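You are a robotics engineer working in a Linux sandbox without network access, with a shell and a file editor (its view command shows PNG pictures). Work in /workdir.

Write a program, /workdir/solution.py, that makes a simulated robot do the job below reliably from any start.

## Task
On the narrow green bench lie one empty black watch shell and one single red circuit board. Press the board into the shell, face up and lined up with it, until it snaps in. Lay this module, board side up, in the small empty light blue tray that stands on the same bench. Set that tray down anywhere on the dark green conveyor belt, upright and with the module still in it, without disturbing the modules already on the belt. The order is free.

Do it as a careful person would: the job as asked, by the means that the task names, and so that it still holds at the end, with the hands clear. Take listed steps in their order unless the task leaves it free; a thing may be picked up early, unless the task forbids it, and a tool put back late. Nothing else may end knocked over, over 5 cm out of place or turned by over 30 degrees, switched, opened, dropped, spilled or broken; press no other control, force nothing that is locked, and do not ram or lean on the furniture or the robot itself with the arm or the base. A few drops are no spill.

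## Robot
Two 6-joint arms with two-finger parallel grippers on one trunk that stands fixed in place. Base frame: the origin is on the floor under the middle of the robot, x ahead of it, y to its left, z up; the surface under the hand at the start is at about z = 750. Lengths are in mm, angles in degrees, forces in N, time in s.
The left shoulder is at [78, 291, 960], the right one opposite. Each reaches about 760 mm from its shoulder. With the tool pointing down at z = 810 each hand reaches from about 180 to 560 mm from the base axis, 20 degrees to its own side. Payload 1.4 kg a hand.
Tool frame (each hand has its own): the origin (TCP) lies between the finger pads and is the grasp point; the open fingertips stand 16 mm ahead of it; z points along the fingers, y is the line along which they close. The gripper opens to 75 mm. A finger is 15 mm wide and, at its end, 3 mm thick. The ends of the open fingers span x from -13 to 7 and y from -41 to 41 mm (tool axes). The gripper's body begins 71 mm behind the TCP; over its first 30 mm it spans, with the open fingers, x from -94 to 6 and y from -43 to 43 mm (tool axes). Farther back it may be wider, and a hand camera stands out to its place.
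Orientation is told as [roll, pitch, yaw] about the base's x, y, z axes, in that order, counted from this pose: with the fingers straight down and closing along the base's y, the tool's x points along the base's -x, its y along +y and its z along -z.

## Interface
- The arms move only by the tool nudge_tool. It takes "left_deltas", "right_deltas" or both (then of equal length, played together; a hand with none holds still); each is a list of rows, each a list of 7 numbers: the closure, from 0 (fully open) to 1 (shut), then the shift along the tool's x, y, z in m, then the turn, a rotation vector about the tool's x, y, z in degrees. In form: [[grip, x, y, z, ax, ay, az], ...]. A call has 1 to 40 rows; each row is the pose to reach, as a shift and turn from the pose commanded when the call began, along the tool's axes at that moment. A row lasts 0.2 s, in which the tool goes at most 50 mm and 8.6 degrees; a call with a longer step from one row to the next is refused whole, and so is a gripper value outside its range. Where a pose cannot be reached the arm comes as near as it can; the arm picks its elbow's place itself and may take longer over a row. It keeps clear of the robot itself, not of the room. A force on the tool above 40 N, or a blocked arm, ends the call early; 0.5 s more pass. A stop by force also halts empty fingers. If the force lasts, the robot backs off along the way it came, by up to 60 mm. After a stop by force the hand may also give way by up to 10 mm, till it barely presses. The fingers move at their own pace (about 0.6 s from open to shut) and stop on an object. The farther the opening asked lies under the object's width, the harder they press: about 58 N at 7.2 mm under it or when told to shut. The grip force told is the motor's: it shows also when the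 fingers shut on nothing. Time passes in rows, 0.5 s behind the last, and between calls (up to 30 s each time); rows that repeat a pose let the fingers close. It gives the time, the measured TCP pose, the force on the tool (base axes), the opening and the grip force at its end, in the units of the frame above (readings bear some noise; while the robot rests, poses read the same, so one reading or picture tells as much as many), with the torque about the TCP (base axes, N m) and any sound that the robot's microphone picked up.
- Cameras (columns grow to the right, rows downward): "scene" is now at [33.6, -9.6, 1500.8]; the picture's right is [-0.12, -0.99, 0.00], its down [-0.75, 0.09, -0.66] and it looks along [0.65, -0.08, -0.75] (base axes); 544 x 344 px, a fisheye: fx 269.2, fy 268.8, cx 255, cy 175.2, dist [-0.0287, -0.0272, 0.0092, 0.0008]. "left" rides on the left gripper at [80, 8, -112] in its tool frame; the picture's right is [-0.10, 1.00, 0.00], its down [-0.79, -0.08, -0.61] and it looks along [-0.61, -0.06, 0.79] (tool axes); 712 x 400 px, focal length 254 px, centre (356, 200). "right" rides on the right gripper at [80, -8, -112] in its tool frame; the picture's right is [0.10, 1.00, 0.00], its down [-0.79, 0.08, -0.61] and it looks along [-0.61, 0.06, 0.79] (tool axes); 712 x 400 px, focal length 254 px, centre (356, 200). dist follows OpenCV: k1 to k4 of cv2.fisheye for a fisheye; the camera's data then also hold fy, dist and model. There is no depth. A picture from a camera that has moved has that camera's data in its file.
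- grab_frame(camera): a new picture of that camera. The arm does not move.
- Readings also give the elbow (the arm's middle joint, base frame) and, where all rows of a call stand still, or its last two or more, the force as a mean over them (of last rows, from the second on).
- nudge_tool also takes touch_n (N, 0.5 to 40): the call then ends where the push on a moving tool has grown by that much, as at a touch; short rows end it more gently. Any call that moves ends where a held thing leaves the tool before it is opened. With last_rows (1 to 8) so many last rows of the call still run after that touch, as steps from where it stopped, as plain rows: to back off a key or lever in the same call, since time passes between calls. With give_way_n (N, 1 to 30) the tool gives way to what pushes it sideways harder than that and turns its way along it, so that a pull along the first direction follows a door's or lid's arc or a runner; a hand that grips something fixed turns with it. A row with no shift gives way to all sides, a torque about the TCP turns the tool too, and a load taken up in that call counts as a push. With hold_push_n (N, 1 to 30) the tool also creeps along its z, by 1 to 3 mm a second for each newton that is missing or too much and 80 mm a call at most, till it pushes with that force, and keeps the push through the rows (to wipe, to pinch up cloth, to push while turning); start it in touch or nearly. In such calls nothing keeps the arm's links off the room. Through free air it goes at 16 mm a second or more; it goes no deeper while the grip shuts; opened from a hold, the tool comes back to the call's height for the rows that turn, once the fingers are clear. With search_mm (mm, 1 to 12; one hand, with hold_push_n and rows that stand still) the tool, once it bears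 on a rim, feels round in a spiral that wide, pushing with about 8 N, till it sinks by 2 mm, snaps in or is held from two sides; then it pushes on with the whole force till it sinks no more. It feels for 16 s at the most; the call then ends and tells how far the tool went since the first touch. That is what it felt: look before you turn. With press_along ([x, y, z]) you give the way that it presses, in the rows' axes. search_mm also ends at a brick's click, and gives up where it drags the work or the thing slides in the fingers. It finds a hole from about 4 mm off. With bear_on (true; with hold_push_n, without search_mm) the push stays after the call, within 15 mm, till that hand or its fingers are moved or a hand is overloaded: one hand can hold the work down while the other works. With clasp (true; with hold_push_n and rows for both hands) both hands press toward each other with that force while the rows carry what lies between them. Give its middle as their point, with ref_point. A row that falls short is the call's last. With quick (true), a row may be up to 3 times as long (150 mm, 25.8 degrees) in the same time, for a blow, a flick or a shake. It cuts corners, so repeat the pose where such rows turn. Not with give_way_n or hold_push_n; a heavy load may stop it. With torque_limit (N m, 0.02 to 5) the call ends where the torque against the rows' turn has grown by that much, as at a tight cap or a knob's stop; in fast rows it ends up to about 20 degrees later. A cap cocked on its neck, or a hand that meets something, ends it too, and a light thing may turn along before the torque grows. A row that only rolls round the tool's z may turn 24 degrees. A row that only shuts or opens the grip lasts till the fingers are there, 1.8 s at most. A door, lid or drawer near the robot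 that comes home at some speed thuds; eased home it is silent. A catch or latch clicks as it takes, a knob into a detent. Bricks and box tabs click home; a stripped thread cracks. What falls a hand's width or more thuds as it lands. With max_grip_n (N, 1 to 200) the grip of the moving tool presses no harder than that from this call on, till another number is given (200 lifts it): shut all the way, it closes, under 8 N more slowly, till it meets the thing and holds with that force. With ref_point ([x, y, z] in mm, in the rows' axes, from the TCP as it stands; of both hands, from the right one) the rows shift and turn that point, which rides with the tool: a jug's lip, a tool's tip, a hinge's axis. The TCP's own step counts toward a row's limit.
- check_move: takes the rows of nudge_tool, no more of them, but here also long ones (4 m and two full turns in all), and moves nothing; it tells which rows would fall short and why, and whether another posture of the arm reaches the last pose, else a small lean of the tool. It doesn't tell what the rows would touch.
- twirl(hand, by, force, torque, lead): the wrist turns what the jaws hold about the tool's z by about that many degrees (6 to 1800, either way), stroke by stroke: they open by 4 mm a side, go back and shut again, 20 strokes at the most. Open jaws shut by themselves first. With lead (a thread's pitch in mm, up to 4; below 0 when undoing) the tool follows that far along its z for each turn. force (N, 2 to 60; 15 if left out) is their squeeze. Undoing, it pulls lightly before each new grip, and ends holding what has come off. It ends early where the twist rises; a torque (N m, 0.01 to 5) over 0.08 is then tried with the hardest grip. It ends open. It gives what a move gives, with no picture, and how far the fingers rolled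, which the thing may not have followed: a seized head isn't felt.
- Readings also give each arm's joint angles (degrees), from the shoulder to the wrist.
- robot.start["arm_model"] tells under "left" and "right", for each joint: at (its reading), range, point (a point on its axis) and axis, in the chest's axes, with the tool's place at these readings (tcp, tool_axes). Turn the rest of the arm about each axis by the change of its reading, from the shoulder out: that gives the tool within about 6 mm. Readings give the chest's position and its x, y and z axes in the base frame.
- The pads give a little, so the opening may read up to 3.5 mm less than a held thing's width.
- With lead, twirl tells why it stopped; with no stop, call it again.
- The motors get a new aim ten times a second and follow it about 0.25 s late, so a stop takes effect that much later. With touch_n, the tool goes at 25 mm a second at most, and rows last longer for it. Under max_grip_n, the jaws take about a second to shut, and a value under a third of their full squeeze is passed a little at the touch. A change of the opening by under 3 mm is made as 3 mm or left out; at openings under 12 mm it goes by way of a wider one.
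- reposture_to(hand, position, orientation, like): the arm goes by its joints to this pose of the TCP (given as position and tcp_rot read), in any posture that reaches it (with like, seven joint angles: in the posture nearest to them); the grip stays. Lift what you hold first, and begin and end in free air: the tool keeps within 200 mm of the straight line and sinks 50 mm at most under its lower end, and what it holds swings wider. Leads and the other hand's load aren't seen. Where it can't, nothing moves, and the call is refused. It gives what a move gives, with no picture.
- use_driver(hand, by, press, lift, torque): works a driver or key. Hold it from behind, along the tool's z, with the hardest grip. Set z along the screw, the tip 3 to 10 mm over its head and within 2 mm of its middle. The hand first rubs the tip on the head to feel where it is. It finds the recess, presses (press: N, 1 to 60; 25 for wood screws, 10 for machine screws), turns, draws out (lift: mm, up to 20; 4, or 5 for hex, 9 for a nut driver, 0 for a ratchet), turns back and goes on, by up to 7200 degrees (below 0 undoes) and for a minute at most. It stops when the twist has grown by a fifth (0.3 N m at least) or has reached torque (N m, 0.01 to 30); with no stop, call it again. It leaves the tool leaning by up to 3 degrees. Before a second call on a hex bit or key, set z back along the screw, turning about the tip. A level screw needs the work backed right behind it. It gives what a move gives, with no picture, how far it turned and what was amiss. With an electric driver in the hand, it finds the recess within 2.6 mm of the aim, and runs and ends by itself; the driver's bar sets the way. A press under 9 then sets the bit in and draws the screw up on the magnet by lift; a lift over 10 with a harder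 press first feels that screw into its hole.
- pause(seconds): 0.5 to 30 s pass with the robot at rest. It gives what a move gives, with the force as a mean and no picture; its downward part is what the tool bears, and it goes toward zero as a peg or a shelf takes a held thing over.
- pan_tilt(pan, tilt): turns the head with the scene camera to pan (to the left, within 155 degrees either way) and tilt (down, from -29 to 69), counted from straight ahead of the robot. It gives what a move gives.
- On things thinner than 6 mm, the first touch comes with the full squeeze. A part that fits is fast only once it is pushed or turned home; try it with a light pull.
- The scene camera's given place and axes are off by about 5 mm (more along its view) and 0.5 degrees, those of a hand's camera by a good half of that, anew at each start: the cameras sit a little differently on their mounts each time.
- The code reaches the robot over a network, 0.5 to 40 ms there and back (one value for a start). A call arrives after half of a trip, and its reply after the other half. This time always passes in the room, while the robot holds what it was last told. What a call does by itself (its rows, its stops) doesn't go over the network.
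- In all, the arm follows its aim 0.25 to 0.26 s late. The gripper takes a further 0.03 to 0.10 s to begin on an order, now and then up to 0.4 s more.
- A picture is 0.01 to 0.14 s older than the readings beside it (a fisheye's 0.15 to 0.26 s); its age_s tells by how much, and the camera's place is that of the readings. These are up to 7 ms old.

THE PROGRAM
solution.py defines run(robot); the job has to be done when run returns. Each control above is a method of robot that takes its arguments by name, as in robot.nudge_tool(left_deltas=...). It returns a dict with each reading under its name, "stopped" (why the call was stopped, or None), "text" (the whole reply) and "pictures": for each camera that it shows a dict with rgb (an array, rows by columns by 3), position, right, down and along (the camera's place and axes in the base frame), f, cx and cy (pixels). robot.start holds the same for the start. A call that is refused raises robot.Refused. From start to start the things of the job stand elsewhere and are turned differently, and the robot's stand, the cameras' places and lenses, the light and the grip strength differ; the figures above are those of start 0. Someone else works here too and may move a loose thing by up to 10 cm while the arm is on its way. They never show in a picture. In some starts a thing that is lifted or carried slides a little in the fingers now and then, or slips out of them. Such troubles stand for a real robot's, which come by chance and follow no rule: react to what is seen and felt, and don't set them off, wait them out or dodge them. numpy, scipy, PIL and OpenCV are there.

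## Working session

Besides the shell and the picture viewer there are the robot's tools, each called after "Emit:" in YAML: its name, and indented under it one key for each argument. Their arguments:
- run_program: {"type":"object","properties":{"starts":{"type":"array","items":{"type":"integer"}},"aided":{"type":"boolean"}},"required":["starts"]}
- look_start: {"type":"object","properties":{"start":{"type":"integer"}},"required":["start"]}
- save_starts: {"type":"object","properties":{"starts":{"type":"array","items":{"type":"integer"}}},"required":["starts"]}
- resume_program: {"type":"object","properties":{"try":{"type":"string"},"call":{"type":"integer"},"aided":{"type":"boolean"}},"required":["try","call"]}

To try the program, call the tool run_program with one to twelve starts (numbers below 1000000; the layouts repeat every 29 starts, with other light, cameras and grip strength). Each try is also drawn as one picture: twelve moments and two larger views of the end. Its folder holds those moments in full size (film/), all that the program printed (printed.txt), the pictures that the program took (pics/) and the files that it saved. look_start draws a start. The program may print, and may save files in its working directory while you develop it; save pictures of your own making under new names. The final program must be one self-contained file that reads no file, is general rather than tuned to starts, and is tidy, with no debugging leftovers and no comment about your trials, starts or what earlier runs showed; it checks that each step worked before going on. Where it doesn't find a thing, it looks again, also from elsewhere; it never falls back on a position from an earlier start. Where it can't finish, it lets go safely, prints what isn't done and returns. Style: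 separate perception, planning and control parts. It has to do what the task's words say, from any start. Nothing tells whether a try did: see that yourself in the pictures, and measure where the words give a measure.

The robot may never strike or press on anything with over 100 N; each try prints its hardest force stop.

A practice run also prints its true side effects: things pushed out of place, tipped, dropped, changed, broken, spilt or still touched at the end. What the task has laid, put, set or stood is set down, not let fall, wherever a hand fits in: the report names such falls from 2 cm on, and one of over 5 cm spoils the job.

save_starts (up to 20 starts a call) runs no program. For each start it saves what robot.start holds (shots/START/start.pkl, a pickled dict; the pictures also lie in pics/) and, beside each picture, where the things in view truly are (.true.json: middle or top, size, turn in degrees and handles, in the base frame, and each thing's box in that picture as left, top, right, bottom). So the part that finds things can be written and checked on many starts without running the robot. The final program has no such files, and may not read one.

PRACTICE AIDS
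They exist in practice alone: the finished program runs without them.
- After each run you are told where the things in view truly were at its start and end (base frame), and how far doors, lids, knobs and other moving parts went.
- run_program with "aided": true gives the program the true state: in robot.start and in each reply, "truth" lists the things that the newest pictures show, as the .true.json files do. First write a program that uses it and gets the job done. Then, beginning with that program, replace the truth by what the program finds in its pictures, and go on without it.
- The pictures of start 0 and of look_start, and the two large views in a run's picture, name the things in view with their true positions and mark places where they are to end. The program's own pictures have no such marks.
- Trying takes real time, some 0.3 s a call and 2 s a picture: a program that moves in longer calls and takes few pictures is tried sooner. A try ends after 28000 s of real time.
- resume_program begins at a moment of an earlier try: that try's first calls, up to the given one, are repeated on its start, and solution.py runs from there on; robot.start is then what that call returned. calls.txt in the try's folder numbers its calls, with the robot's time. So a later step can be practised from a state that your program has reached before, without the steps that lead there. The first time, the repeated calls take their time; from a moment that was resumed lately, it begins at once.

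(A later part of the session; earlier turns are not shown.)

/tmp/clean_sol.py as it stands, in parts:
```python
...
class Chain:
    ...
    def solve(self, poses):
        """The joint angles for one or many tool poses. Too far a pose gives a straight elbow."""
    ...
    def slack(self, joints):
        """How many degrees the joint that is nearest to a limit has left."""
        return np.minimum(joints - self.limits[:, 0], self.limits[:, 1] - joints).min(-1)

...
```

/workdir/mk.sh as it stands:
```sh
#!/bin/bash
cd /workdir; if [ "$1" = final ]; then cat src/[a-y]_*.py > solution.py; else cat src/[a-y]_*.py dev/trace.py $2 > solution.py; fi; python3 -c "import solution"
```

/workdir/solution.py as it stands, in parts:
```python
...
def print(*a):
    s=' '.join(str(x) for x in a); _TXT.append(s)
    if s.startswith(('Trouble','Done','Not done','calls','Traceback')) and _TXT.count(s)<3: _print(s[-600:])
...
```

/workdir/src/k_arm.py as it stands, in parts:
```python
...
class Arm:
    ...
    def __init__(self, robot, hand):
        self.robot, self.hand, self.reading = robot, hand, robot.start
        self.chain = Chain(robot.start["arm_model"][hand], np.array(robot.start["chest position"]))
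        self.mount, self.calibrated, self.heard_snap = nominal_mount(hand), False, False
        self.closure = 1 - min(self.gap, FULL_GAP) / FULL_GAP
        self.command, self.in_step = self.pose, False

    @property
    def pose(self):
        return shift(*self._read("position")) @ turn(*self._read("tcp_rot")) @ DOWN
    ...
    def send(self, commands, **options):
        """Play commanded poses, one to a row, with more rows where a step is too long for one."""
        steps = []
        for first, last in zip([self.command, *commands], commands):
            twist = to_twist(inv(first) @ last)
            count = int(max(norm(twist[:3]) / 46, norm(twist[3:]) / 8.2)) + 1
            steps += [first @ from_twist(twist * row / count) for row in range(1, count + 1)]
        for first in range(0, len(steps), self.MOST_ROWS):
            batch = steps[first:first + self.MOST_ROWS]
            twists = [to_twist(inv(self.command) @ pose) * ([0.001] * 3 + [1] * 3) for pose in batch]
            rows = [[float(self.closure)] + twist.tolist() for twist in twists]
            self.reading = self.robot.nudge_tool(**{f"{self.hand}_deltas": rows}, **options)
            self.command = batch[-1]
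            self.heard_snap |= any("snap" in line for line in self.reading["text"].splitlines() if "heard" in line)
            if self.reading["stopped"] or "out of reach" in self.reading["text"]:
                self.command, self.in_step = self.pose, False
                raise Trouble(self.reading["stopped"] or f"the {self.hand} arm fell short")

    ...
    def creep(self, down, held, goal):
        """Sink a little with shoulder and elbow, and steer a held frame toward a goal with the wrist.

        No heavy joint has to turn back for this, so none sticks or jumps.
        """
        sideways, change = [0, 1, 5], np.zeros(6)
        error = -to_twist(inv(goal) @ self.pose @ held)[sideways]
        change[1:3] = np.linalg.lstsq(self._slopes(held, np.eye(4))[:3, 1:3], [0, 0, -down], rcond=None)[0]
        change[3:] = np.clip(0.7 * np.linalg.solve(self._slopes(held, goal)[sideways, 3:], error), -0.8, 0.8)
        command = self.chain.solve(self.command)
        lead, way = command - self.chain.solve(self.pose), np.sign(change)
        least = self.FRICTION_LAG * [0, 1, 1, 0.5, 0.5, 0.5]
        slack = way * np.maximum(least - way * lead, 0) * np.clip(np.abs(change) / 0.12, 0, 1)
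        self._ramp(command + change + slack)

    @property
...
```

Emit:
run_program:
  starts: [265,250,261,262,267]

```text
start 265: the program ran to its end; ended at 185 s after 148 calls; force stops 0; side effects: none; picture: runs/033_start265/film.png
truly, at the start (base frame, mm): wet-glued watch module middle [363.0, -24.0, 755.0], turned 12.0 degrees; small light blue tray top [359.0, 113.0, 754.0], turned 43.0 degrees; small light blue tray middle [359.0, 113.0, 774.0], turned 43.0 degrees; green conveyor belt middle [716.0, 0.0, 711.0], turned 90.0 degrees; wet-glued red circuit board middle [412.0, -127.0, 754.0], turned 90.0 degrees; red circuit board middle [324.0, -386.0, 792.0], turned 118.0 degrees; red circuit board middle [285.0, -389.0, 786.0], turned 68.0 degrees; red circuit board middle [293.0, -378.0, 779.0], turned 26.0 degrees; red circuit board middle [279.0, -404.0, 794.0], turned -158.0 degrees; red circuit board middle [360.0, -397.0, 786.0], turned 84.0 degrees; red circuit board middle [382.0, -396.0, 782.0], turned 158.0 degrees; red circuit board middle [305.0, -420.0, 789.0], turned 23.0 degrees; red circuit board middle [302.0, -412.0, 783.0], turned -45.0 degrees; red circuit board middle [303.0, -426.0, 786.0], turned -60.0 degrees; red circuit board middle [399.0, -413.0, 801.0], turned 38.0 degrees; red circuit board middle [387.0, -418.0, 785.0], turned -24.0 degrees
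truly, at the end (base frame, mm): wet-glued watch module middle [614.0, 59.0, 755.0], turned -103.0 degrees; small light blue tray top [620.0, 34.0, 750.0], turned 82.0 degrees; small light blue tray middle [620.0, 34.0, 770.0], turned 82.0 degrees; green conveyor belt middle [716.0, 0.0, 711.0], turned 90.0 degrees; red circuit board middle [284.0, -493.0, 796.0], turned 111.0 degrees; red circuit board middle [279.0, -404.0, 794.0], turned -158.0 degrees; red circuit board middle [269.0, -519.0, 781.0], turned -176.0 degrees; red circuit board middle [299.0, -483.0, 786.0], turned 137.0 degrees; red circuit board middle [276.0, -520.0, 776.0], turned -163.0 degrees; red circuit board middle [303.0, -426.0, 786.0], turned -60.0 degrees; red circuit board middle [285.0, -389.0, 786.0], turned 68.0 degrees; red circuit board middle [298.0, -479.0, 780.0], turned 11.0 degrees; red circuit board middle [305.0, -420.0, 789.0], turned 23.0 degrees; red circuit board middle [302.0, -412.0, 783.0], turned -45.0 degrees; red circuit board middle [301.0, -436.0, 775.0], turned -57.0 degrees; red circuit board middle [313.0, -522.0, 788.0], turned -104.0 degrees
Done: the tray stands on the belt with the module in it.
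calls 148 t 184.8 cpu 36

start 250: the program ran to its end; ended at 236 s after 194 calls; force stops 0; side effects: none; picture: runs/033_start250/film.png
truly, at the start (base frame, mm): wet-glued watch module middle [307.0, -202.0, 755.0], turned 109.0 degrees; small light blue tray top [297.0, 176.0, 754.0], turned 77.0 degrees; small light blue tray middle [297.0, 176.0, 774.0], turned 77.0 degrees; green conveyor belt middle [666.0, -50.0, 711.0], turned 90.0 degrees; wet-glued red circuit board middle [362.0, -177.0, 754.0], turned 90.0 degrees; red circuit board middle [274.0, -436.0, 792.0], turned 118.0 degrees; red circuit board middle [332.0, -446.0, 782.0], turned 158.0 degrees; fitted red circuit board middle [551.0, -258.0, 758.0], turned 125.0 degrees; red circuit board middle [310.0, -447.0, 786.0], turned 84.0 degrees; red circuit board middle [349.0, -463.0, 801.0], turned 38.0 degrees; red circuit board middle [235.0, -439.0, 786.0], turned 68.0 degrees; black watch module middle [553.0, -273.0, 751.0], turned 125.0 degrees; red circuit board middle [392.0, -460.0, 782.0], turned 144.0 degrees; red circuit board middle [337.0, -468.0, 785.0], turned -24.0 degrees; red circuit board middle [229.0, -454.0, 794.0], turned -158.0 degrees; red circuit board middle [253.0, -476.0, 786.0], turned -60.0 degrees
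truly, at the end (base frame, mm): wet-glued watch module middle [586.0, -19.0, 755.0], turned 78.0 degrees; small light blue tray top [582.0, 8.0, 750.0], turned -100.0 degrees; small light blue tray middle [582.0, 8.0, 770.0], turned -100.0 degrees; green conveyor belt middle [666.0, -50.0, 711.0], turned 90.0 degrees; red circuit board middle [229.0, -454.0, 794.0], turned -158.0 degrees; red circuit board middle [235.0, -439.0, 786.0], turned 68.0 degrees; red circuit board middle [253.0, -476.0, 786.0], turned -60.0 degrees; red circuit board middle [255.0, -470.0, 789.0], turned 23.0 degrees; red circuit board middle [252.0, -462.0, 783.0], turned -45.0 degrees; red circuit board middle [274.0, -436.0, 792.0], turned 118.0 degrees; red circuit board middle [234.0, -543.0, 796.0], turned 111.0 degrees; red circuit board middle [251.0, -486.0, 775.0], turned -57.0 degrees; red circuit board middle [243.0, -428.0, 779.0], turned 26.0 degrees; red circuit board middle [249.0, -533.0, 786.0], turned 137.0 degrees; red circuit board middle [248.0, -529.0, 780.0], turned 11.0 degrees; red circuit board middle [219.0, -569.0, 781.0], turned -176.0 degrees
Done: the tray stands on the belt with the module in it.
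calls 194 t 236.1 cpu 47

start 261: the program ran to its end; ended at 404 s after 350 calls; force stops 0; side effects: none; picture: runs/033_start261/film.png
truly, at the start (base frame, mm): wet-glued watch module middle [258.0, -46.0, 755.0], turned 126.0 degrees; small light blue tray top [294.0, 184.0, 754.0], turned 165.0 degrees; small light blue tray middle [294.0, 184.0, 774.0], turned 165.0 degrees; green conveyor belt middle [665.0, 0.0, 711.0], turned 90.0 degrees; wet-glued red circuit board middle [363.0, -127.0, 754.0], turned 90.0 degrees; fitted red circuit board middle [551.0, -207.0, 758.0], turned 125.0 degrees; red circuit board middle [274.0, -386.0, 792.0], turned 118.0 degrees; red circuit board middle [243.0, -378.0, 779.0], turned 26.0 degrees; red circuit board middle [332.0, -396.0, 782.0], turned 158.0 degrees; red circuit board middle [235.0, -389.0, 786.0], turned 68.0 degrees; red circuit board middle [310.0, -397.0, 786.0], turned 84.0 degrees; black watch module middle [553.0, -223.0, 751.0], turned 125.0 degrees; red circuit board middle [349.0, -412.0, 801.0], turned 38.0 degrees; red circuit board middle [229.0, -404.0, 794.0], turned -158.0 degrees; fitted red circuit board middle [569.0, 223.0, 752.0], turned -94.0 degrees; red circuit board middle [392.0, -410.0, 782.0], turned 144.0 degrees
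truly, at the end (base frame, mm): wet-glued watch module middle [621.0, 40.0, 755.0], turned -135.0 degrees; small light blue tray top [607.0, 17.0, 750.0], turned 46.0 degrees; small light blue tray middle [607.0, 17.0, 770.0], turned 46.0 degrees; green conveyor belt middle [665.0, 0.0, 711.0], turned 90.0 degrees; red circuit board middle [234.0, -493.0, 796.0], turned 111.0 degrees; red circuit board middle [229.0, -404.0, 794.0], turned -158.0 degrees; red circuit board middle [249.0, -483.0, 786.0], turned 137.0 degrees; red circuit board middle [219.0, -519.0, 781.0], turned -176.0 degrees; red circuit board middle [253.0, -426.0, 786.0], turned -60.0 degrees; red circuit board middle [249.0, -479.0, 780.0], turned 11.0 degrees; red circuit board middle [226.0, -520.0, 776.0], turned -163.0 degrees; red circuit board middle [255.0, -420.0, 789.0], turned 23.0 degrees; red circuit board middle [252.0, -412.0, 783.0], turned -45.0 degrees; red circuit board middle [263.0, -521.0, 788.0], turned -104.0 degrees; red circuit board middle [251.0, -435.0, 775.0], turned -57.0 degrees; red circuit board middle [235.0, -389.0, 786.0], turned 68.0 degrees
Trouble: stopped in row 20 (left hand): the held thing left the tool; the commanded pose is now the measured one
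Trouble: the board does not go into the shell
Trouble: the fingers did not get round the board
Done: the tray stands on the belt with the module in it.
calls 350 t 403.9 cpu 73

start 262: the program ran to its end; ended at 276 s after 231 calls; force stops 0; side effects: none; picture: runs/033_start262/film.png
truly, at the start (base frame, mm): wet-glued watch module middle [283.0, -3.0, 755.0], turned -101.0 degrees; small light blue tray top [341.0, 160.0, 754.0], turned -172.0 degrees; small light blue tray middle [341.0, 160.0, 774.0], turned -172.0 degrees; green conveyor belt middle [715.0, 0.0, 711.0], turned 90.0 degrees; wet-glued red circuit board middle [413.0, -127.0, 754.0], turned 90.0 degrees; red circuit board middle [324.0, -386.0, 792.0], turned 118.0 degrees; red circuit board middle [285.0, -389.0, 786.0], turned 68.0 degrees; red circuit board middle [293.0, -378.0, 779.0], turned 26.0 degrees; red circuit board middle [279.0, -404.0, 794.0], turned -158.0 degrees; red circuit board middle [360.0, -397.0, 786.0], turned 84.0 degrees; red circuit board middle [382.0, -396.0, 782.0], turned 158.0 degrees; red circuit board middle [305.0, -420.0, 789.0], turned 23.0 degrees; red circuit board middle [303.0, -426.0, 786.0], turned -60.0 degrees; red circuit board middle [302.0, -412.0, 783.0], turned -45.0 degrees; red circuit board middle [399.0, -412.0, 801.0], turned 38.0 degrees; red circuit board middle [387.0, -418.0, 785.0], turned -24.0 degrees
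truly, at the end (base frame, mm): wet-glued watch module middle [587.0, 90.0, 755.0], turned -88.0 degrees; small light blue tray top [594.0, 67.0, 750.0], turned 92.0 degrees; small light blue tray middle [594.0, 67.0, 770.0], turned 92.0 degrees; green conveyor belt middle [715.0, 0.0, 711.0], turned 90.0 degrees; red circuit board middle [284.0, -493.0, 796.0], turned 111.0 degrees; red circuit board middle [279.0, -404.0, 794.0], turned -158.0 degrees; red circuit board middle [269.0, -519.0, 781.0], turned -176.0 degrees; red circuit board middle [299.0, -483.0, 786.0], turned 137.0 degrees; red circuit board middle [285.0, -389.0, 786.0], turned 68.0 degrees; red circuit board middle [276.0, -520.0, 776.0], turned -163.0 degrees; red circuit board middle [303.0, -426.0, 786.0], turned -60.0 degrees; red circuit board middle [305.0, -420.0, 789.0], turned 23.0 degrees; red circuit board middle [299.0, -479.0, 780.0], turned 11.0 degrees; red circuit board middle [302.0, -412.0, 783.0], turned -45.0 degrees; red circuit board middle [301.0, -435.0, 775.0], turned -57.0 degrees; red circuit board middle [313.0, -521.0, 788.0], turned -104.0 degrees
Done: the tray stands on the belt with the module in it.
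calls 231 t 275.8 cpu 48

start 267: the program ran to its end; ended at 246 s after 208 calls; force stops 0; side effects: none; picture: runs/033_start267/film.png
truly, at the start (base frame, mm): wet-glued watch module middle [381.0, -60.0, 755.0], turned 163.0 degrees; small light blue tray top [336.0, 160.0, 754.0], turned 99.0 degrees; small light blue tray middle [336.0, 160.0, 774.0], turned 99.0 degrees; green conveyor belt middle [666.0, -50.0, 711.0], turned 90.0 degrees; wet-glued red circuit board middle [362.0, -177.0, 754.0], turned 90.0 degrees; red circuit board middle [274.0, -436.0, 792.0], turned 118.0 degrees; red circuit board middle [332.0, -446.0, 782.0], turned 158.0 degrees; red circuit board middle [310.0, -447.0, 786.0], turned 84.0 degrees; fitted red circuit board middle [551.0, -258.0, 758.0], turned 125.0 degrees; red circuit board middle [243.0, -428.0, 779.0], turned 26.0 degrees; red circuit board middle [349.0, -463.0, 801.0], turned 38.0 degrees; red circuit board middle [235.0, -439.0, 786.0], turned 68.0 degrees; black watch module middle [553.0, -273.0, 751.0], turned 125.0 degrees; red circuit board middle [392.0, -460.0, 782.0], turned 144.0 degrees; red circuit board middle [337.0, -468.0, 785.0], turned -24.0 degrees; red circuit board middle [229.0, -454.0, 794.0], turned -158.0 degrees
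truly, at the end (base frame, mm): wet-glued watch module middle [639.0, 32.0, 755.0], turned -140.0 degrees; small light blue tray top [624.0, 12.0, 750.0], turned 41.0 degrees; small light blue tray middle [624.0, 12.0, 770.0], turned 41.0 degrees; green conveyor belt middle [666.0, -50.0, 711.0], turned 90.0 degrees; red circuit board middle [229.0, -454.0, 794.0], turned -158.0 degrees; red circuit board middle [235.0, -439.0, 786.0], turned 68.0 degrees; red circuit board middle [253.0, -476.0, 786.0], turned -60.0 degrees; red circuit board middle [255.0, -470.0, 789.0], turned 23.0 degrees; red circuit board middle [274.0, -436.0, 792.0], turned 118.0 degrees; red circuit board middle [252.0, -462.0, 783.0], turned -45.0 degrees; red circuit board middle [243.0, -428.0, 779.0], turned 26.0 degrees; red circuit board middle [251.0, -486.0, 775.0], turned -57.0 degrees; red circuit board middle [234.0, -543.0, 796.0], turned 111.0 degrees; red circuit board middle [249.0, -533.0, 786.0], turned 137.0 degrees; red circuit board middle [248.0, -529.0, 780.0], turned 11.0 degrees; red circuit board middle [308.0, -494.0, 789.0], turned -180.0 degrees
Done: the tray stands on the belt with the module in it.
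calls 208 t 246.1 cpu 43
```

```bash
cd /workdir; grep -n "leant" runs/033*/trace.txt | cut -c1-200; awk '/^>> .*insert/{f=1} f' runs/033_start261/trace.txt | grep -v "search\|route" | cut -c1-104 | awk '/lower_into/{n++} n<=2 || n>=9' | head -64
```

```text
>> 68 t88 insert 
    fit 71 board (286.8,-91.3,775.9 t2.6,2.8 y30.3) moved [-0.2 -0.1  0.5 -0.4  0.8  0.2]
    fit 71 shell (264.2,-35.6,749.9 t0.6,0.3 y36.3) moved [ 0.   0.8 -0.1  0.1  0.7 -3.7]
    fit 73 board (297.6,-83.0,776.5 t2.0,1.4 y35.8) moved [ 0.2  0.1 -0.4  0.5 -0.5  0.1]
    fit 73 shell (263.2,-35.2,749.8 t0.7,0.4 y36.2) moved [-0.6  0.9 -0.1  0.   0.1 -0. ]
    studs 73 4 [ 0.1  0.2 -0.3  0.5 -0.2 -0. ]
>> 73 t94 lower_into  
      off 77 [-4.72  2.37 11.48 -0.19  0.7  -0.3 ] n2 up-0.3
      off 79 [-3.41  1.9   6.69 -0.66  0.49 -0.16] n3 up1.0
>> 80 t101 lower_into  
      off 84 [-1.54  0.71 12.23 -0.24  0.26 -0.  ] n3 up0.2
      off 86 [-2.45 -1.46  6.81 -0.16  0.9  -0.34] n3 up-0.5
>> 137 t149 lower_into  
      off 141 [-3.62 -0.38 12.59  0.2   0.67  0.14] n1 up0.5
      off 143 [-3.33 -0.78  6.54 -0.08  1.07 -0.31] n2 up-0.9
Trouble: the board does not go into the shell
>> 144 t155 recover  
    fit 145 board (257.4,-46.0,767.2 t3.3,2.6 y40.6) moved [-0.1 -0.   0.2  0.2  0.2  0. ]
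>> 147 t158 set_down  
    touch True 8.6 [-0.9, -1.1, 2.4]
>> 156 t166 survey 
>> 160 t174 pick board right  
    fit 165 board (264.6,27.8,750.3 t1.2,-0.1 y60.4) moved [-0.4  0.1  0.3  1.1  0.5  0.4]
    fit 168 board (266.6,27.3,750.2 t0.9,0.1 y59.9) moved [ 0.5 -1.9 -0.1 -0.4  0.1 -0.4]
    fit 170 board (266.8,27.3,750.5 t0.8,0.1 y59.9) moved [ 0.1 -0.2  0.3 -0.1 -0.1 -0.1]
    fit 172 board (267.0,27.8,750.7 t0.8,0.2 y59.8) moved [ 0.5  0.1  0.3 -0.1  0.  -0. ]
Trouble: the fingers did not get round the board
>> 172 t192 recover  
>> 172 t192 survey 
>> 176 t201 pick board right  
    fit 181 board (264.8,27.8,749.8 t1.0,0.0 y60.2) moved [-0.3 -0.  -0.2  0.9  0.5  0.2]
    fit 184 board (266.6,27.2,750.2 t1.4,0.0 y60.0) moved [ 0.4 -1.9  0.4  0.3  0.2 -0.2]
    fit 186 board (266.5,27.6,750.6 t1.1,0.0 y59.9) moved [ 0.3  0.3  0.3 -0.2 -0.1 -0.1]
    fit 188 board (266.5,27.8,750.3 t1.0,0.1 y59.9) moved [ 0.2  0.  -0.3 -0.1 -0.   0. ]
    shut 189 15.8
    fit 191 board (264.1,24.3,763.8 t1.4,1.2 y60.1) moved [-0.2  0.2  0.1 -0.4  0.3  0.2]
>> 191 t221 insert 
    fit 194 board (233.3,-2.2,777.4 t2.3,1.5 y30.0) moved [ 0.1  0.1 -0.4  0.5  0.3  0.1]
    fit 194 shell (261.5,-42.0,750.7 t1.6,-0.2 y41.3) moved [-0.1  0.4  0.7  1.2  1.1  1.2]
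    fit 196 board (229.7,-6.8,781.5 t3.3,1.4 y41.0) moved [ 0.   0.  -0.1  0.3  0.   0.1]
    fit 196 shell (259.4,-41.1,751.1 t1.6,-0.4 y41.7) moved [-0.9  2.1  0.3  0.1 -0.2  0.4]
    studs 196 4 [ 0.1  0.  -0.  -0.4 -0.2  0.2]
>> 196 t226 lower_into  
      off 200 [-4.09 -0.26 11.83 -0.32  0.54  0.2 ] n3 up-1.8
      off 202 [-2.51 -1.88  6.21 -0.19  0.49 -0.34] n3 up-0.7
>> 203 t233 lower_into  
      off 207 [-3.89  0.15 11.77  0.11  0.85 -0.4 ] n3 up-0.3
      off 209 [-4.99 -0.62  7.65 -0.21  0.8   0.34] n3 up0.7
      off 211 [-5.08 -0.52  7.77 -0.3   0.69  0.2 ] n3 up1.3
      off 213 [-5.31 -0.76  8.75 -0.46  0.77  0.18] n2 up2.1
      off 215 [ 1.45  1.    5.84 -0.08 -0.27  0.3 ] n3 up1.3
>> 216 t242 lower_into  
      off 220 [-4.96  0.44 12.01 -0.14  1.38 -0.4 ] n3 up0.3
      off 222 [-2.42  0.28  5.78 -0.27  0.93  0.01] n4 up0.2
    fit 225 board (228.8,-6.9,780.6 t3.2,1.5 y41.7) moved [ 0.   0.1 -0.   0.7  0.2  0.2]
    fit 225 shell (258.0,-42.4,750.9 t1.4,-0.3 y43.0) moved [-2.7  1.1  0.2  0.5 -0.1  1.5]
    studs 225 4 [ 0.  -0.1  0.2 -0.6 -0.1 -0. ]
>> 225 t249 lower_into  
      off 229 [-3.84 -0.66 11.68  0.21  0.63 -0.47] n2 up-0.6
      off 231 [-4.32 -0.94  6.14  0.39  1.   -0.09] n2 up0.2
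>> 232 t256 lower_into  
      off 236 [-4.34  0.29  9.41  1.07 -2.27 -0.4 ] n2 up-0.3
      off 238 [-2.79  0.45  5.63  0.83 -3.26 -0.11] n4 up2.0
>> 239 t261 lower_into  
```

```bash
cd /workdir && awk '/^>> .*insert/{f=1} f' runs/033_start261/trace.txt | grep "off\|lower_into\|press" | cut -c1-70 | sed -n '7,26p;47,64p' | awk '{$1="";print}' | paste - - ; for r in runs/03*/ runs/029*/; do n=$(grep -c lower_into $r/trace.txt); [ $n -ge 3 ] && echo $r $n $(grep -m1 -A8 '>> .* insert' $r/trace.txt | grep 'shell (' | tail -1 | cut -c1-60); done; for r in runs/03*/ runs/029*/; do grep -c lower_into $r/trace.txt; done | sort -n | uniq -c | tr '\n' ';'
```

```text
 87 t106 lower_into	 91 [-4.17 1.07 13.86 -0.05 1. -0.21] n2 up0.9
 93 [-4.27 0.9 7.69 0.01 1.31 -0.44] n3 up-0.4	 95 [-2.33 1.16 6.56 0.19 0.68 -0.16] n4 up-0.6
 98 t115 lower_into	 102 [-3.99 1.77 11.6 0.16 0.66 0.17] n3 up-0.1
 104 [-3.73 1.17 6.32 -0.22 1.22 -0.2 ] n3 up0.9	 105 t123 lower_into
 109 [-2.17 0.08 13. 0.01 0.6 -0.45] n1 up0.9	 111 [-4.23 0.69 6.26 -0.03 1.28 -0.01] n4 up-0.9
 112 t128 lower_into	 116 [-3.86 -0.72 13.4 -0.14 0.81 -0.39] n1 up1.0
 118 [-3.16 -0.24 6.55 -0.31 0.93 -0.47] n3 up-0.2	 121 t136 lower_into
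 125 [-4.9 0.61 12.5 -0.19 1.04 -0.52] n2 up0.1	 127 [-1.94 1.25 6.63 0.02 0.33 -0.2 ] n4 up0.5
 128 t143 lower_into	 132 [-3.43 0.88 14.27 -0.07 1. 0.14] n2 up1.7
 134 [-2.38 1.08 7.96 -0.48 0.64 -0.26] n4 up-0.3	 136 [-1.71 1.16 6.51 -0.71 0.42 -0.42] n4 up-0.8
 238 [-2.79 0.45 5.63 0.83 -3.26 -0.11] n4 up2.0	 239 t261 lower_into
 243 [ 0.82 1.03 14.62 -0.03 0.06 0.06] n3 up0.7	 245 [-2.03 0.34 9.87 0.23 0.78 0.19] n1 up-0.3
 247 [-0.68 0.24 5.64 -0.41 0.4 -0.24] n2 up-0.3	 249 [ 0.43 0.11 3.02 -0.09 -0.18 -0.48] n4 up-2.1
 251 [-0.12 0.16 0.91 0.57 0.04 -0.32] n3 up2.5	 253 t272 press
 262 [-0.12 0.13 2. -1.6 0.09 0.01] n3 up4.0	
runs/030_start221/ 3 fit 33 shell (302.0,-201.7,743.3 t2.6,-1.1 y109.3) moved
runs/032_start235/ 3 fit 62 shell (407.5,-272.2,741.8 t2.5,-1.2 y89.2) moved
runs/032_start240/ 5 fit 63 shell (320.3,-57.7,750.3 t1.6,2.8 y29.9) moved [-
runs/033_start261/ 15 fit 73 shell (263.2,-35.2,749.8 t0.7,0.4 y36.2) moved [-
     35 1;     10 2;      2 3;      1 5;      1 15;
```

```bash
cd /workdir && cp src/k_arm.py dev/k_arm_before_headings.py && cat > /tmp/e.py <<'EOF'
import os
os.chdir('/workdir')
def S(f,a,b):
    s=open(f).read(); assert s.count(a)==1,(f,a,s.count(a)); open(f,'w').write(s.replace(a,b))
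f='src/k_arm.py'
S(f,'''        self.command, self.in_step = self.pose, False

    @property
    def pose''','''        self.command, self.in_step, self.headings = self.pose, False, np.zeros(6)

    @property
    def pose''')
S(f,'''            self.reading = self.robot.nudge_tool(**{f"{self.hand}_deltas": rows}, **options)
            self.command = batch[-1]
''','''            before = self.chain.solve(self.pose)
            self.reading = self.robot.nudge_tool(**{f"{self.hand}_deltas": rows}, **options)
            self.command, stride = batch[-1], self.chain.solve(self.pose) - before
            self.headings = np.where(np.abs(stride) > 0.1, np.sign(stride), self.headings)
''')
S(f,'''        No heavy joint has to turn back for this, so none sticks or jumps.
''','''        No heavy joint has to turn back for this, so none sticks or jumps. One that is already
        heading the right way has all the lead that it needs.
''')
S(f,'''        slack = way * np.maximum(least - way * lead, 0) * np.clip(np.abs(change) / 0.12, 0, 1)
''','''        slack = way * np.maximum(least - way * lead, 0) * np.clip(np.abs(change) / 0.12, 0, 1)
        slack[1:3] *= (way != self.headings)[1:3]
''')
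EOF
python3 /tmp/e.py && ./mk.sh
```

```text
(no output)
```

Emit:
run_program:
  starts: [261,240,235,221]

```text
start 261: the program ran to its end; ended at 248 s after 189 calls; force stops 0; side effects: none; picture: runs/034_start261/film.png
truly, at the start (base frame, mm): wet-glued watch module middle [258.0, -46.0, 755.0], turned 126.0 degrees; small light blue tray top [294.0, 184.0, 754.0], turned 165.0 degrees; small light blue tray middle [294.0, 184.0, 774.0], turned 165.0 degrees; green conveyor belt middle [665.0, 0.0, 711.0], turned 90.0 degrees; wet-glued red circuit board middle [363.0, -127.0, 754.0], turned 90.0 degrees; fitted red circuit board middle [551.0, -207.0, 758.0], turned 125.0 degrees; red circuit board middle [274.0, -386.0, 792.0], turned 118.0 degrees; red circuit board middle [243.0, -378.0, 779.0], turned 26.0 degrees; red circuit board middle [332.0, -396.0, 782.0], turned 158.0 degrees; red circuit board middle [235.0, -389.0, 786.0], turned 68.0 degrees; red circuit board middle [310.0, -397.0, 786.0], turned 84.0 degrees; black watch module middle [553.0, -223.0, 751.0], turned 125.0 degrees; red circuit board middle [349.0, -412.0, 801.0], turned 38.0 degrees; red circuit board middle [229.0, -404.0, 794.0], turned -158.0 degrees; fitted red circuit board middle [569.0, 223.0, 752.0], turned -94.0 degrees; red circuit board middle [392.0, -410.0, 782.0], turned 144.0 degrees
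truly, at the end (base frame, mm): wet-glued watch module middle [622.0, 45.0, 755.0], turned -134.0 degrees; small light blue tray top [608.0, 21.0, 750.0], turned 47.0 degrees; small light blue tray middle [608.0, 21.0, 770.0], turned 47.0 degrees; green conveyor belt middle [665.0, 0.0, 711.0], turned 90.0 degrees; red circuit board middle [234.0, -493.0, 796.0], turned 111.0 degrees; red circuit board middle [249.0, -483.0, 786.0], turned 137.0 degrees; red circuit board middle [229.0, -404.0, 794.0], turned -158.0 degrees; red circuit board middle [219.0, -519.0, 781.0], turned -176.0 degrees; red circuit board middle [253.0, -426.0, 786.0], turned -60.0 degrees; red circuit board middle [249.0, -479.0, 780.0], turned 11.0 degrees; red circuit board middle [226.0, -520.0, 776.0], turned -163.0 degrees; red circuit board middle [255.0, -420.0, 789.0], turned 23.0 degrees; red circuit board middle [263.0, -521.0, 788.0], turned -104.0 degrees; red circuit board middle [252.0, -412.0, 783.0], turned -45.0 degrees; red circuit board middle [251.0, -435.0, 775.0], turned -57.0 degrees; red circuit board middle [235.0, -389.0, 786.0], turned 68.0 degrees
Trouble: the shell is no longer where it was
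Done: the tray stands on the belt with the module in it.
calls 189 t 248.2 cpu 47

start 240: the program ran to its end; ended at 216 s after 184 calls; force stops 0; side effects: none; picture: runs/034_start240/film.png
truly, at the start (base frame, mm): wet-glued watch module middle [324.0, -47.0, 755.0], turned 143.0 degrees; small light blue tray top [410.0, 177.0, 754.0], turned -110.0 degrees; small light blue tray middle [410.0, 177.0, 774.0], turned -110.0 degrees; green conveyor belt middle [716.0, 0.0, 711.0], turned 90.0 degrees; wet-glued red circuit board middle [412.0, -127.0, 754.0], turned 90.0 degrees; red circuit board middle [324.0, -386.0, 792.0], turned 118.0 degrees; red circuit board middle [293.0, -378.0, 779.0], turned 26.0 degrees; red circuit board middle [285.0, -389.0, 786.0], turned 68.0 degrees; red circuit board middle [382.0, -396.0, 782.0], turned 158.0 degrees; red circuit board middle [360.0, -397.0, 786.0], turned 84.0 degrees; red circuit board middle [399.0, -413.0, 801.0], turned 38.0 degrees; red circuit board middle [279.0, -404.0, 794.0], turned -158.0 degrees; red circuit board middle [387.0, -418.0, 785.0], turned -24.0 degrees; red circuit board middle [305.0, -420.0, 789.0], turned 23.0 degrees; red circuit board middle [303.0, -426.0, 786.0], turned -60.0 degrees; red circuit board middle [302.0, -412.0, 783.0], turned -45.0 degrees
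truly, at the end (base frame, mm): wet-glued watch module middle [626.0, 92.0, 755.0], turned -100.0 degrees; small light blue tray top [630.0, 66.0, 750.0], turned -99.0 degrees; small light blue tray middle [630.0, 66.0, 770.0], turned -99.0 degrees; green conveyor belt middle [716.0, 0.0, 711.0], turned 90.0 degrees; red circuit board middle [284.0, -493.0, 796.0], turned 111.0 degrees; red circuit board middle [269.0, -519.0, 781.0], turned -176.0 degrees; red circuit board middle [279.0, -404.0, 794.0], turned -158.0 degrees; red circuit board middle [299.0, -483.0, 786.0], turned 137.0 degrees; red circuit board middle [276.0, -520.0, 776.0], turned -163.0 degrees; red circuit board middle [298.0, -479.0, 780.0], turned 11.0 degrees; red circuit board middle [303.0, -426.0, 786.0], turned -60.0 degrees; red circuit board middle [285.0, -389.0, 786.0], turned 68.0 degrees; red circuit board middle [305.0, -420.0, 789.0], turned 23.0 degrees; red circuit board middle [313.0, -522.0, 788.0], turned -104.0 degrees; red circuit board middle [302.0, -412.0, 783.0], turned -45.0 degrees; red circuit board middle [285.0, -527.0, 779.0], turned -76.0 degrees
Done: the tray stands on the belt with the module in it.
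calls 184 t 215.5 cpu 36

start 235: the program ran to its end; ended at 253 s after 215 calls; force stops 0; side effects: none; picture: runs/034_start235/film.png
truly, at the start (base frame, mm): wet-glued watch module middle [471.0, -196.0, 755.0], turned 157.0 degrees; small light blue tray top [400.0, 25.0, 754.0], turned 144.0 degrees; small light blue tray middle [400.0, 25.0, 774.0], turned 144.0 degrees; green conveyor belt middle [716.0, -50.0, 711.0], turned 90.0 degrees; wet-glued red circuit board middle [412.0, -177.0, 754.0], turned 90.0 degrees; red circuit board middle [324.0, -436.0, 792.0], turned 118.0 degrees; red circuit board middle [285.0, -439.0, 786.0], turned 68.0 degrees; red circuit board middle [293.0, -428.0, 779.0], turned 26.0 degrees; red circuit board middle [382.0, -446.0, 782.0], turned 158.0 degrees; red circuit board middle [360.0, -447.0, 786.0], turned 84.0 degrees; red circuit board middle [279.0, -454.0, 794.0], turned -158.0 degrees; red circuit board middle [399.0, -463.0, 801.0], turned 38.0 degrees; red circuit board middle [305.0, -470.0, 789.0], turned 23.0 degrees; red circuit board middle [303.0, -476.0, 786.0], turned -60.0 degrees; red circuit board middle [302.0, -462.0, 783.0], turned -45.0 degrees; red circuit board middle [387.0, -468.0, 785.0], turned -24.0 degrees
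truly, at the end (base frame, mm): wet-glued watch module middle [655.0, -105.0, 755.0], turned 101.0 degrees; small light blue tray top [635.0, -89.0, 750.0], turned 102.0 degrees; small light blue tray middle [635.0, -89.0, 770.0], turned 102.0 degrees; green conveyor belt middle [716.0, -50.0, 711.0], turned 90.0 degrees; red circuit board middle [279.0, -454.0, 794.0], turned -158.0 degrees; red circuit board middle [285.0, -439.0, 786.0], turned 68.0 degrees; red circuit board middle [303.0, -476.0, 786.0], turned -60.0 degrees; red circuit board middle [284.0, -543.0, 796.0], turned 111.0 degrees; red circuit board middle [305.0, -470.0, 789.0], turned 23.0 degrees; red circuit board middle [302.0, -462.0, 783.0], turned -45.0 degrees; red circuit board middle [293.0, -428.0, 779.0], turned 26.0 degrees; red circuit board middle [324.0, -436.0, 792.0], turned 118.0 degrees; red circuit board middle [299.0, -533.0, 786.0], turned 137.0 degrees; red circuit board middle [301.0, -486.0, 775.0], turned -57.0 degrees; red circuit board middle [269.0, -569.0, 781.0], turned -176.0 degrees; red circuit board middle [298.0, -529.0, 780.0], turned 11.0 degrees
Trouble: the shell is not under the hand
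Trouble: stopped in row 3 (right hand): the held thing left the tool; the commanded pose is now the measured one
Trouble: stopped in row 6 (right hand): the held thing left the tool; the commanded pose is now the measured one
Done: the tray stands on the belt with the module in it.
calls 215 t 253.3 cpu 55

start 221: the program ran to its end; ended at 258 s after 237 calls; force stops 0; side effects: none; picture: runs/034_start221/film.png
truly, at the start (base frame, mm): wet-glued watch module middle [307.0, -202.0, 755.0], turned 109.0 degrees; small light blue tray top [297.0, 176.0, 754.0], turned 77.0 degrees; small light blue tray middle [297.0, 176.0, 774.0], turned 77.0 degrees; green conveyor belt middle [666.0, -50.0, 711.0], turned 90.0 degrees; wet-glued red circuit board middle [362.0, -177.0, 754.0], turned 90.0 degrees; red circuit board middle [274.0, -436.0, 792.0], turned 118.0 degrees; fitted red circuit board middle [551.0, -258.0, 758.0], turned 125.0 degrees; fitted red circuit board middle [569.0, 173.0, 752.0], turned -94.0 degrees; red circuit board middle [243.0, -428.0, 779.0], turned 26.0 degrees; red circuit board middle [235.0, -439.0, 786.0], turned 68.0 degrees; red circuit board middle [332.0, -446.0, 782.0], turned 158.0 degrees; red circuit board middle [310.0, -447.0, 786.0], turned 84.0 degrees; black watch module middle [578.0, 186.0, 751.0], turned -94.0 degrees; black watch module middle [553.0, -273.0, 751.0], turned 125.0 degrees; red circuit board middle [349.0, -463.0, 801.0], turned 38.0 degrees; red circuit board middle [229.0, -454.0, 794.0], turned -158.0 degrees
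truly, at the end (base frame, mm): wet-glued watch module middle [579.0, -19.0, 755.0], turned 80.0 degrees; small light blue tray top [576.0, 8.0, 750.0], turned -101.0 degrees; small light blue tray middle [576.0, 8.0, 770.0], turned -101.0 degrees; green conveyor belt middle [666.0, -50.0, 711.0], turned 90.0 degrees; red circuit board middle [229.0, -454.0, 794.0], turned -158.0 degrees; red circuit board middle [235.0, -439.0, 786.0], turned 68.0 degrees; red circuit board middle [253.0, -476.0, 786.0], turned -60.0 degrees; red circuit board middle [255.0, -470.0, 789.0], turned 23.0 degrees; red circuit board middle [252.0, -462.0, 783.0], turned -45.0 degrees; red circuit board middle [274.0, -436.0, 792.0], turned 118.0 degrees; red circuit board middle [234.0, -543.0, 796.0], turned 111.0 degrees; red circuit board middle [243.0, -428.0, 779.0], turned 26.0 degrees; red circuit board middle [251.0, -486.0, 775.0], turned -57.0 degrees; red circuit board middle [249.0, -533.0, 786.0], turned 137.0 degrees; red circuit board middle [248.0, -529.0, 780.0], turned 11.0 degrees; red circuit board middle [219.0, -569.0, 781.0], turned -176.0 degrees
Done: the tray stands on the belt with the module in it.
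calls 237 t 258.0 cpu 48
```

```bash
cd /workdir; grep -n leant runs/034*/trace.txt | cut -c1-150; for s in 261 240 235 221; do echo "== $s"; grep "off\|lower_into" runs/034_start$s/trace.txt | sed -E 's/.*lower_into.*/|/; s/ *off [0-9]+ \[ *(\S+) +(\S+) +(\S+) .*up(.*)/\1,\2,\3;/' | tr '\n' ' '; echo; done; grep "^>>\|Trouble\|not holding" runs/034_start235/trace.txt | cut -c1-90 | tail -22
```

```text
== 261
| -0.99,-0.04,15.; -1.26,0.74,11.54; 0.13,1.02,9.34; 0.13,0.87,9.77; 0.21,-0.2,8.65; 0.02,-0.15,4.58; -0.05,-0.3,1.45; -0.17,-0.13,2.; 
== 240
| -2.02,1.94,16.14; -1.04,0.98,12.13; 1.43,-0.81,9.02; 0.87,-0.6,8.01; 0.62,-0.71,7.78; 0.68,-0.65,7.67; 0.26,0.48,8.85; -0.23,0.4,7.25; 0.28,-0.05,3.08; 0.52,0.09,2.22; 0.52,0.2,0.94; 0.42,-0.08,2.; 
== 235
| -1.85,2.56,13.62; -0.3,0.68,11.69; -0.32,0.79,9.42; -0.19,0.93,7.75; 0.43,-0.56,7.25; 0.42,-0.22,7.22; 0.34,0.43,6.77; -0.37,0.11,2.14; -0.22,-0.25,1.79; 0.,-0.07,1.18; -0.09,-0.19,2.; 
== 221
| 0.26,1.3,15.51; 1.32,-1.1,12.87; -0.04,0.66,11.14; 0.38,-0.71,10.27; 0.6,-0.73,7.37; 0.62,-0.85,7.84; -0.23,-0.28,8.52; -0.77,1.43,6.59; | -1.18,1.5,14.74; -0.94,1.59,11.88; -0.52,0.45,8.67; -0.16,-0.65,9.21; -0.3,-0.16,8.87; -0.01,1.15,6.55; -0.61,1.15,6.23; | 0.01,2.04,15.21; 1.15,-1.74,13.23; 0.38,0.66,10.74; -0.03,1.5,7.39; 0.72,-1.27,8.56; 0.64,-0.83,7.64; 0.46,-0.66,8.08; -0.25,1.46,7.45; -0.95,0.76,7.57; -0.31,1.14,7.23; 0.2,-0.78,7.94; 0.21,-1.06,7.72; 0.12,0.25,7.38; 0.27,0.21,5.83; -0.03,-0.2,2.5; -0.16,-0.05,1.76; -0.11,-0.06,1.82; -0.11,-0.09,2.; 
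>> 64 t79 lower_into  
>> 88 t96 press 
>> 110 t119 lay_in_tray right (416.1,21.9,754.0 t0.0,0.0 y140.0) c0.16 
>> 110 t119 pick module right  
Trouble: stopped in row 3 (right hand): the held thing left the tool; the commanded pose i
>> 123 t133 recover  
    not holding 0.0
>> 126 t136 survey 
>> 130 t143 lay_in_tray right (408.4,28.4,754.0 t0.0,0.0 y140.0) c0.26 
>> 130 t143 pick module right  
Trouble: stopped in row 6 (right hand): the held thing left the tool; the commanded pose i
>> 146 t162 recover  
    not holding 0.0
>> 149 t165 survey 
>> 152 t171 lay_in_tray right (416.1,21.9,754.0 t0.0,0.0 y140.0) c0.16 
>> 152 t171 pick module right  
>> 173 t198 set_down  
>> 183 t208 survey 
>> 187 t218 carry tray right (639.2,-90.0,746.0 t0.0,0.0 y-80.0) c0.20 
>> 187 t218 pick tray right  
>> 202 t237 set_down  
>> 211 t245 survey 
```

```bash
cd /workdir && ./mk.sh final && wc -l solution.py && awk 'length>120 {print FILENAME": "FNR}' solution.py; grep -nE "open\(|pickle|truth|import os|imread|imwrite|trace|[Ss]tart [0-9]|run [0-9]" solution.py; grep -n "print(" solution.py; python3 - <<'EOF'
import ast,re
s=open('/workdir/solution.py').read(); t=ast.parse(s)
names=[n.name for n in ast.walk(t) if isinstance(n,(ast.FunctionDef,ast.ClassDef))]+[a.asname or a.name for n in ast.walk(t) if isinstance(n,(ast.Import,ast.ImportFrom)) for a in n.names]+re.findall(r'\b[A-Z][A-Z_]{2,}\b',s)
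print('unused:',[n for n in set(names) if len(re.findall(r'\b'+re.escape(n)+r'\b',s))<2 and not n.startswith('__')])
EOF
md5sum solution.py
```

```text
1926 solution.py
1905:            print(f"Trouble: {trouble}")
1922:        print(f"Not done: {'; '.join(left)}." if left else "Done: the tray stands on the belt with the module in it.")
unused: ['INTER_LINEAR', 'MORPH_TOPHAT', 'INTER_AREA', 'TCP', 'MORPH_ELLIPSE']
9db173662bef7357ef909c40934d92ba  solution.py
```

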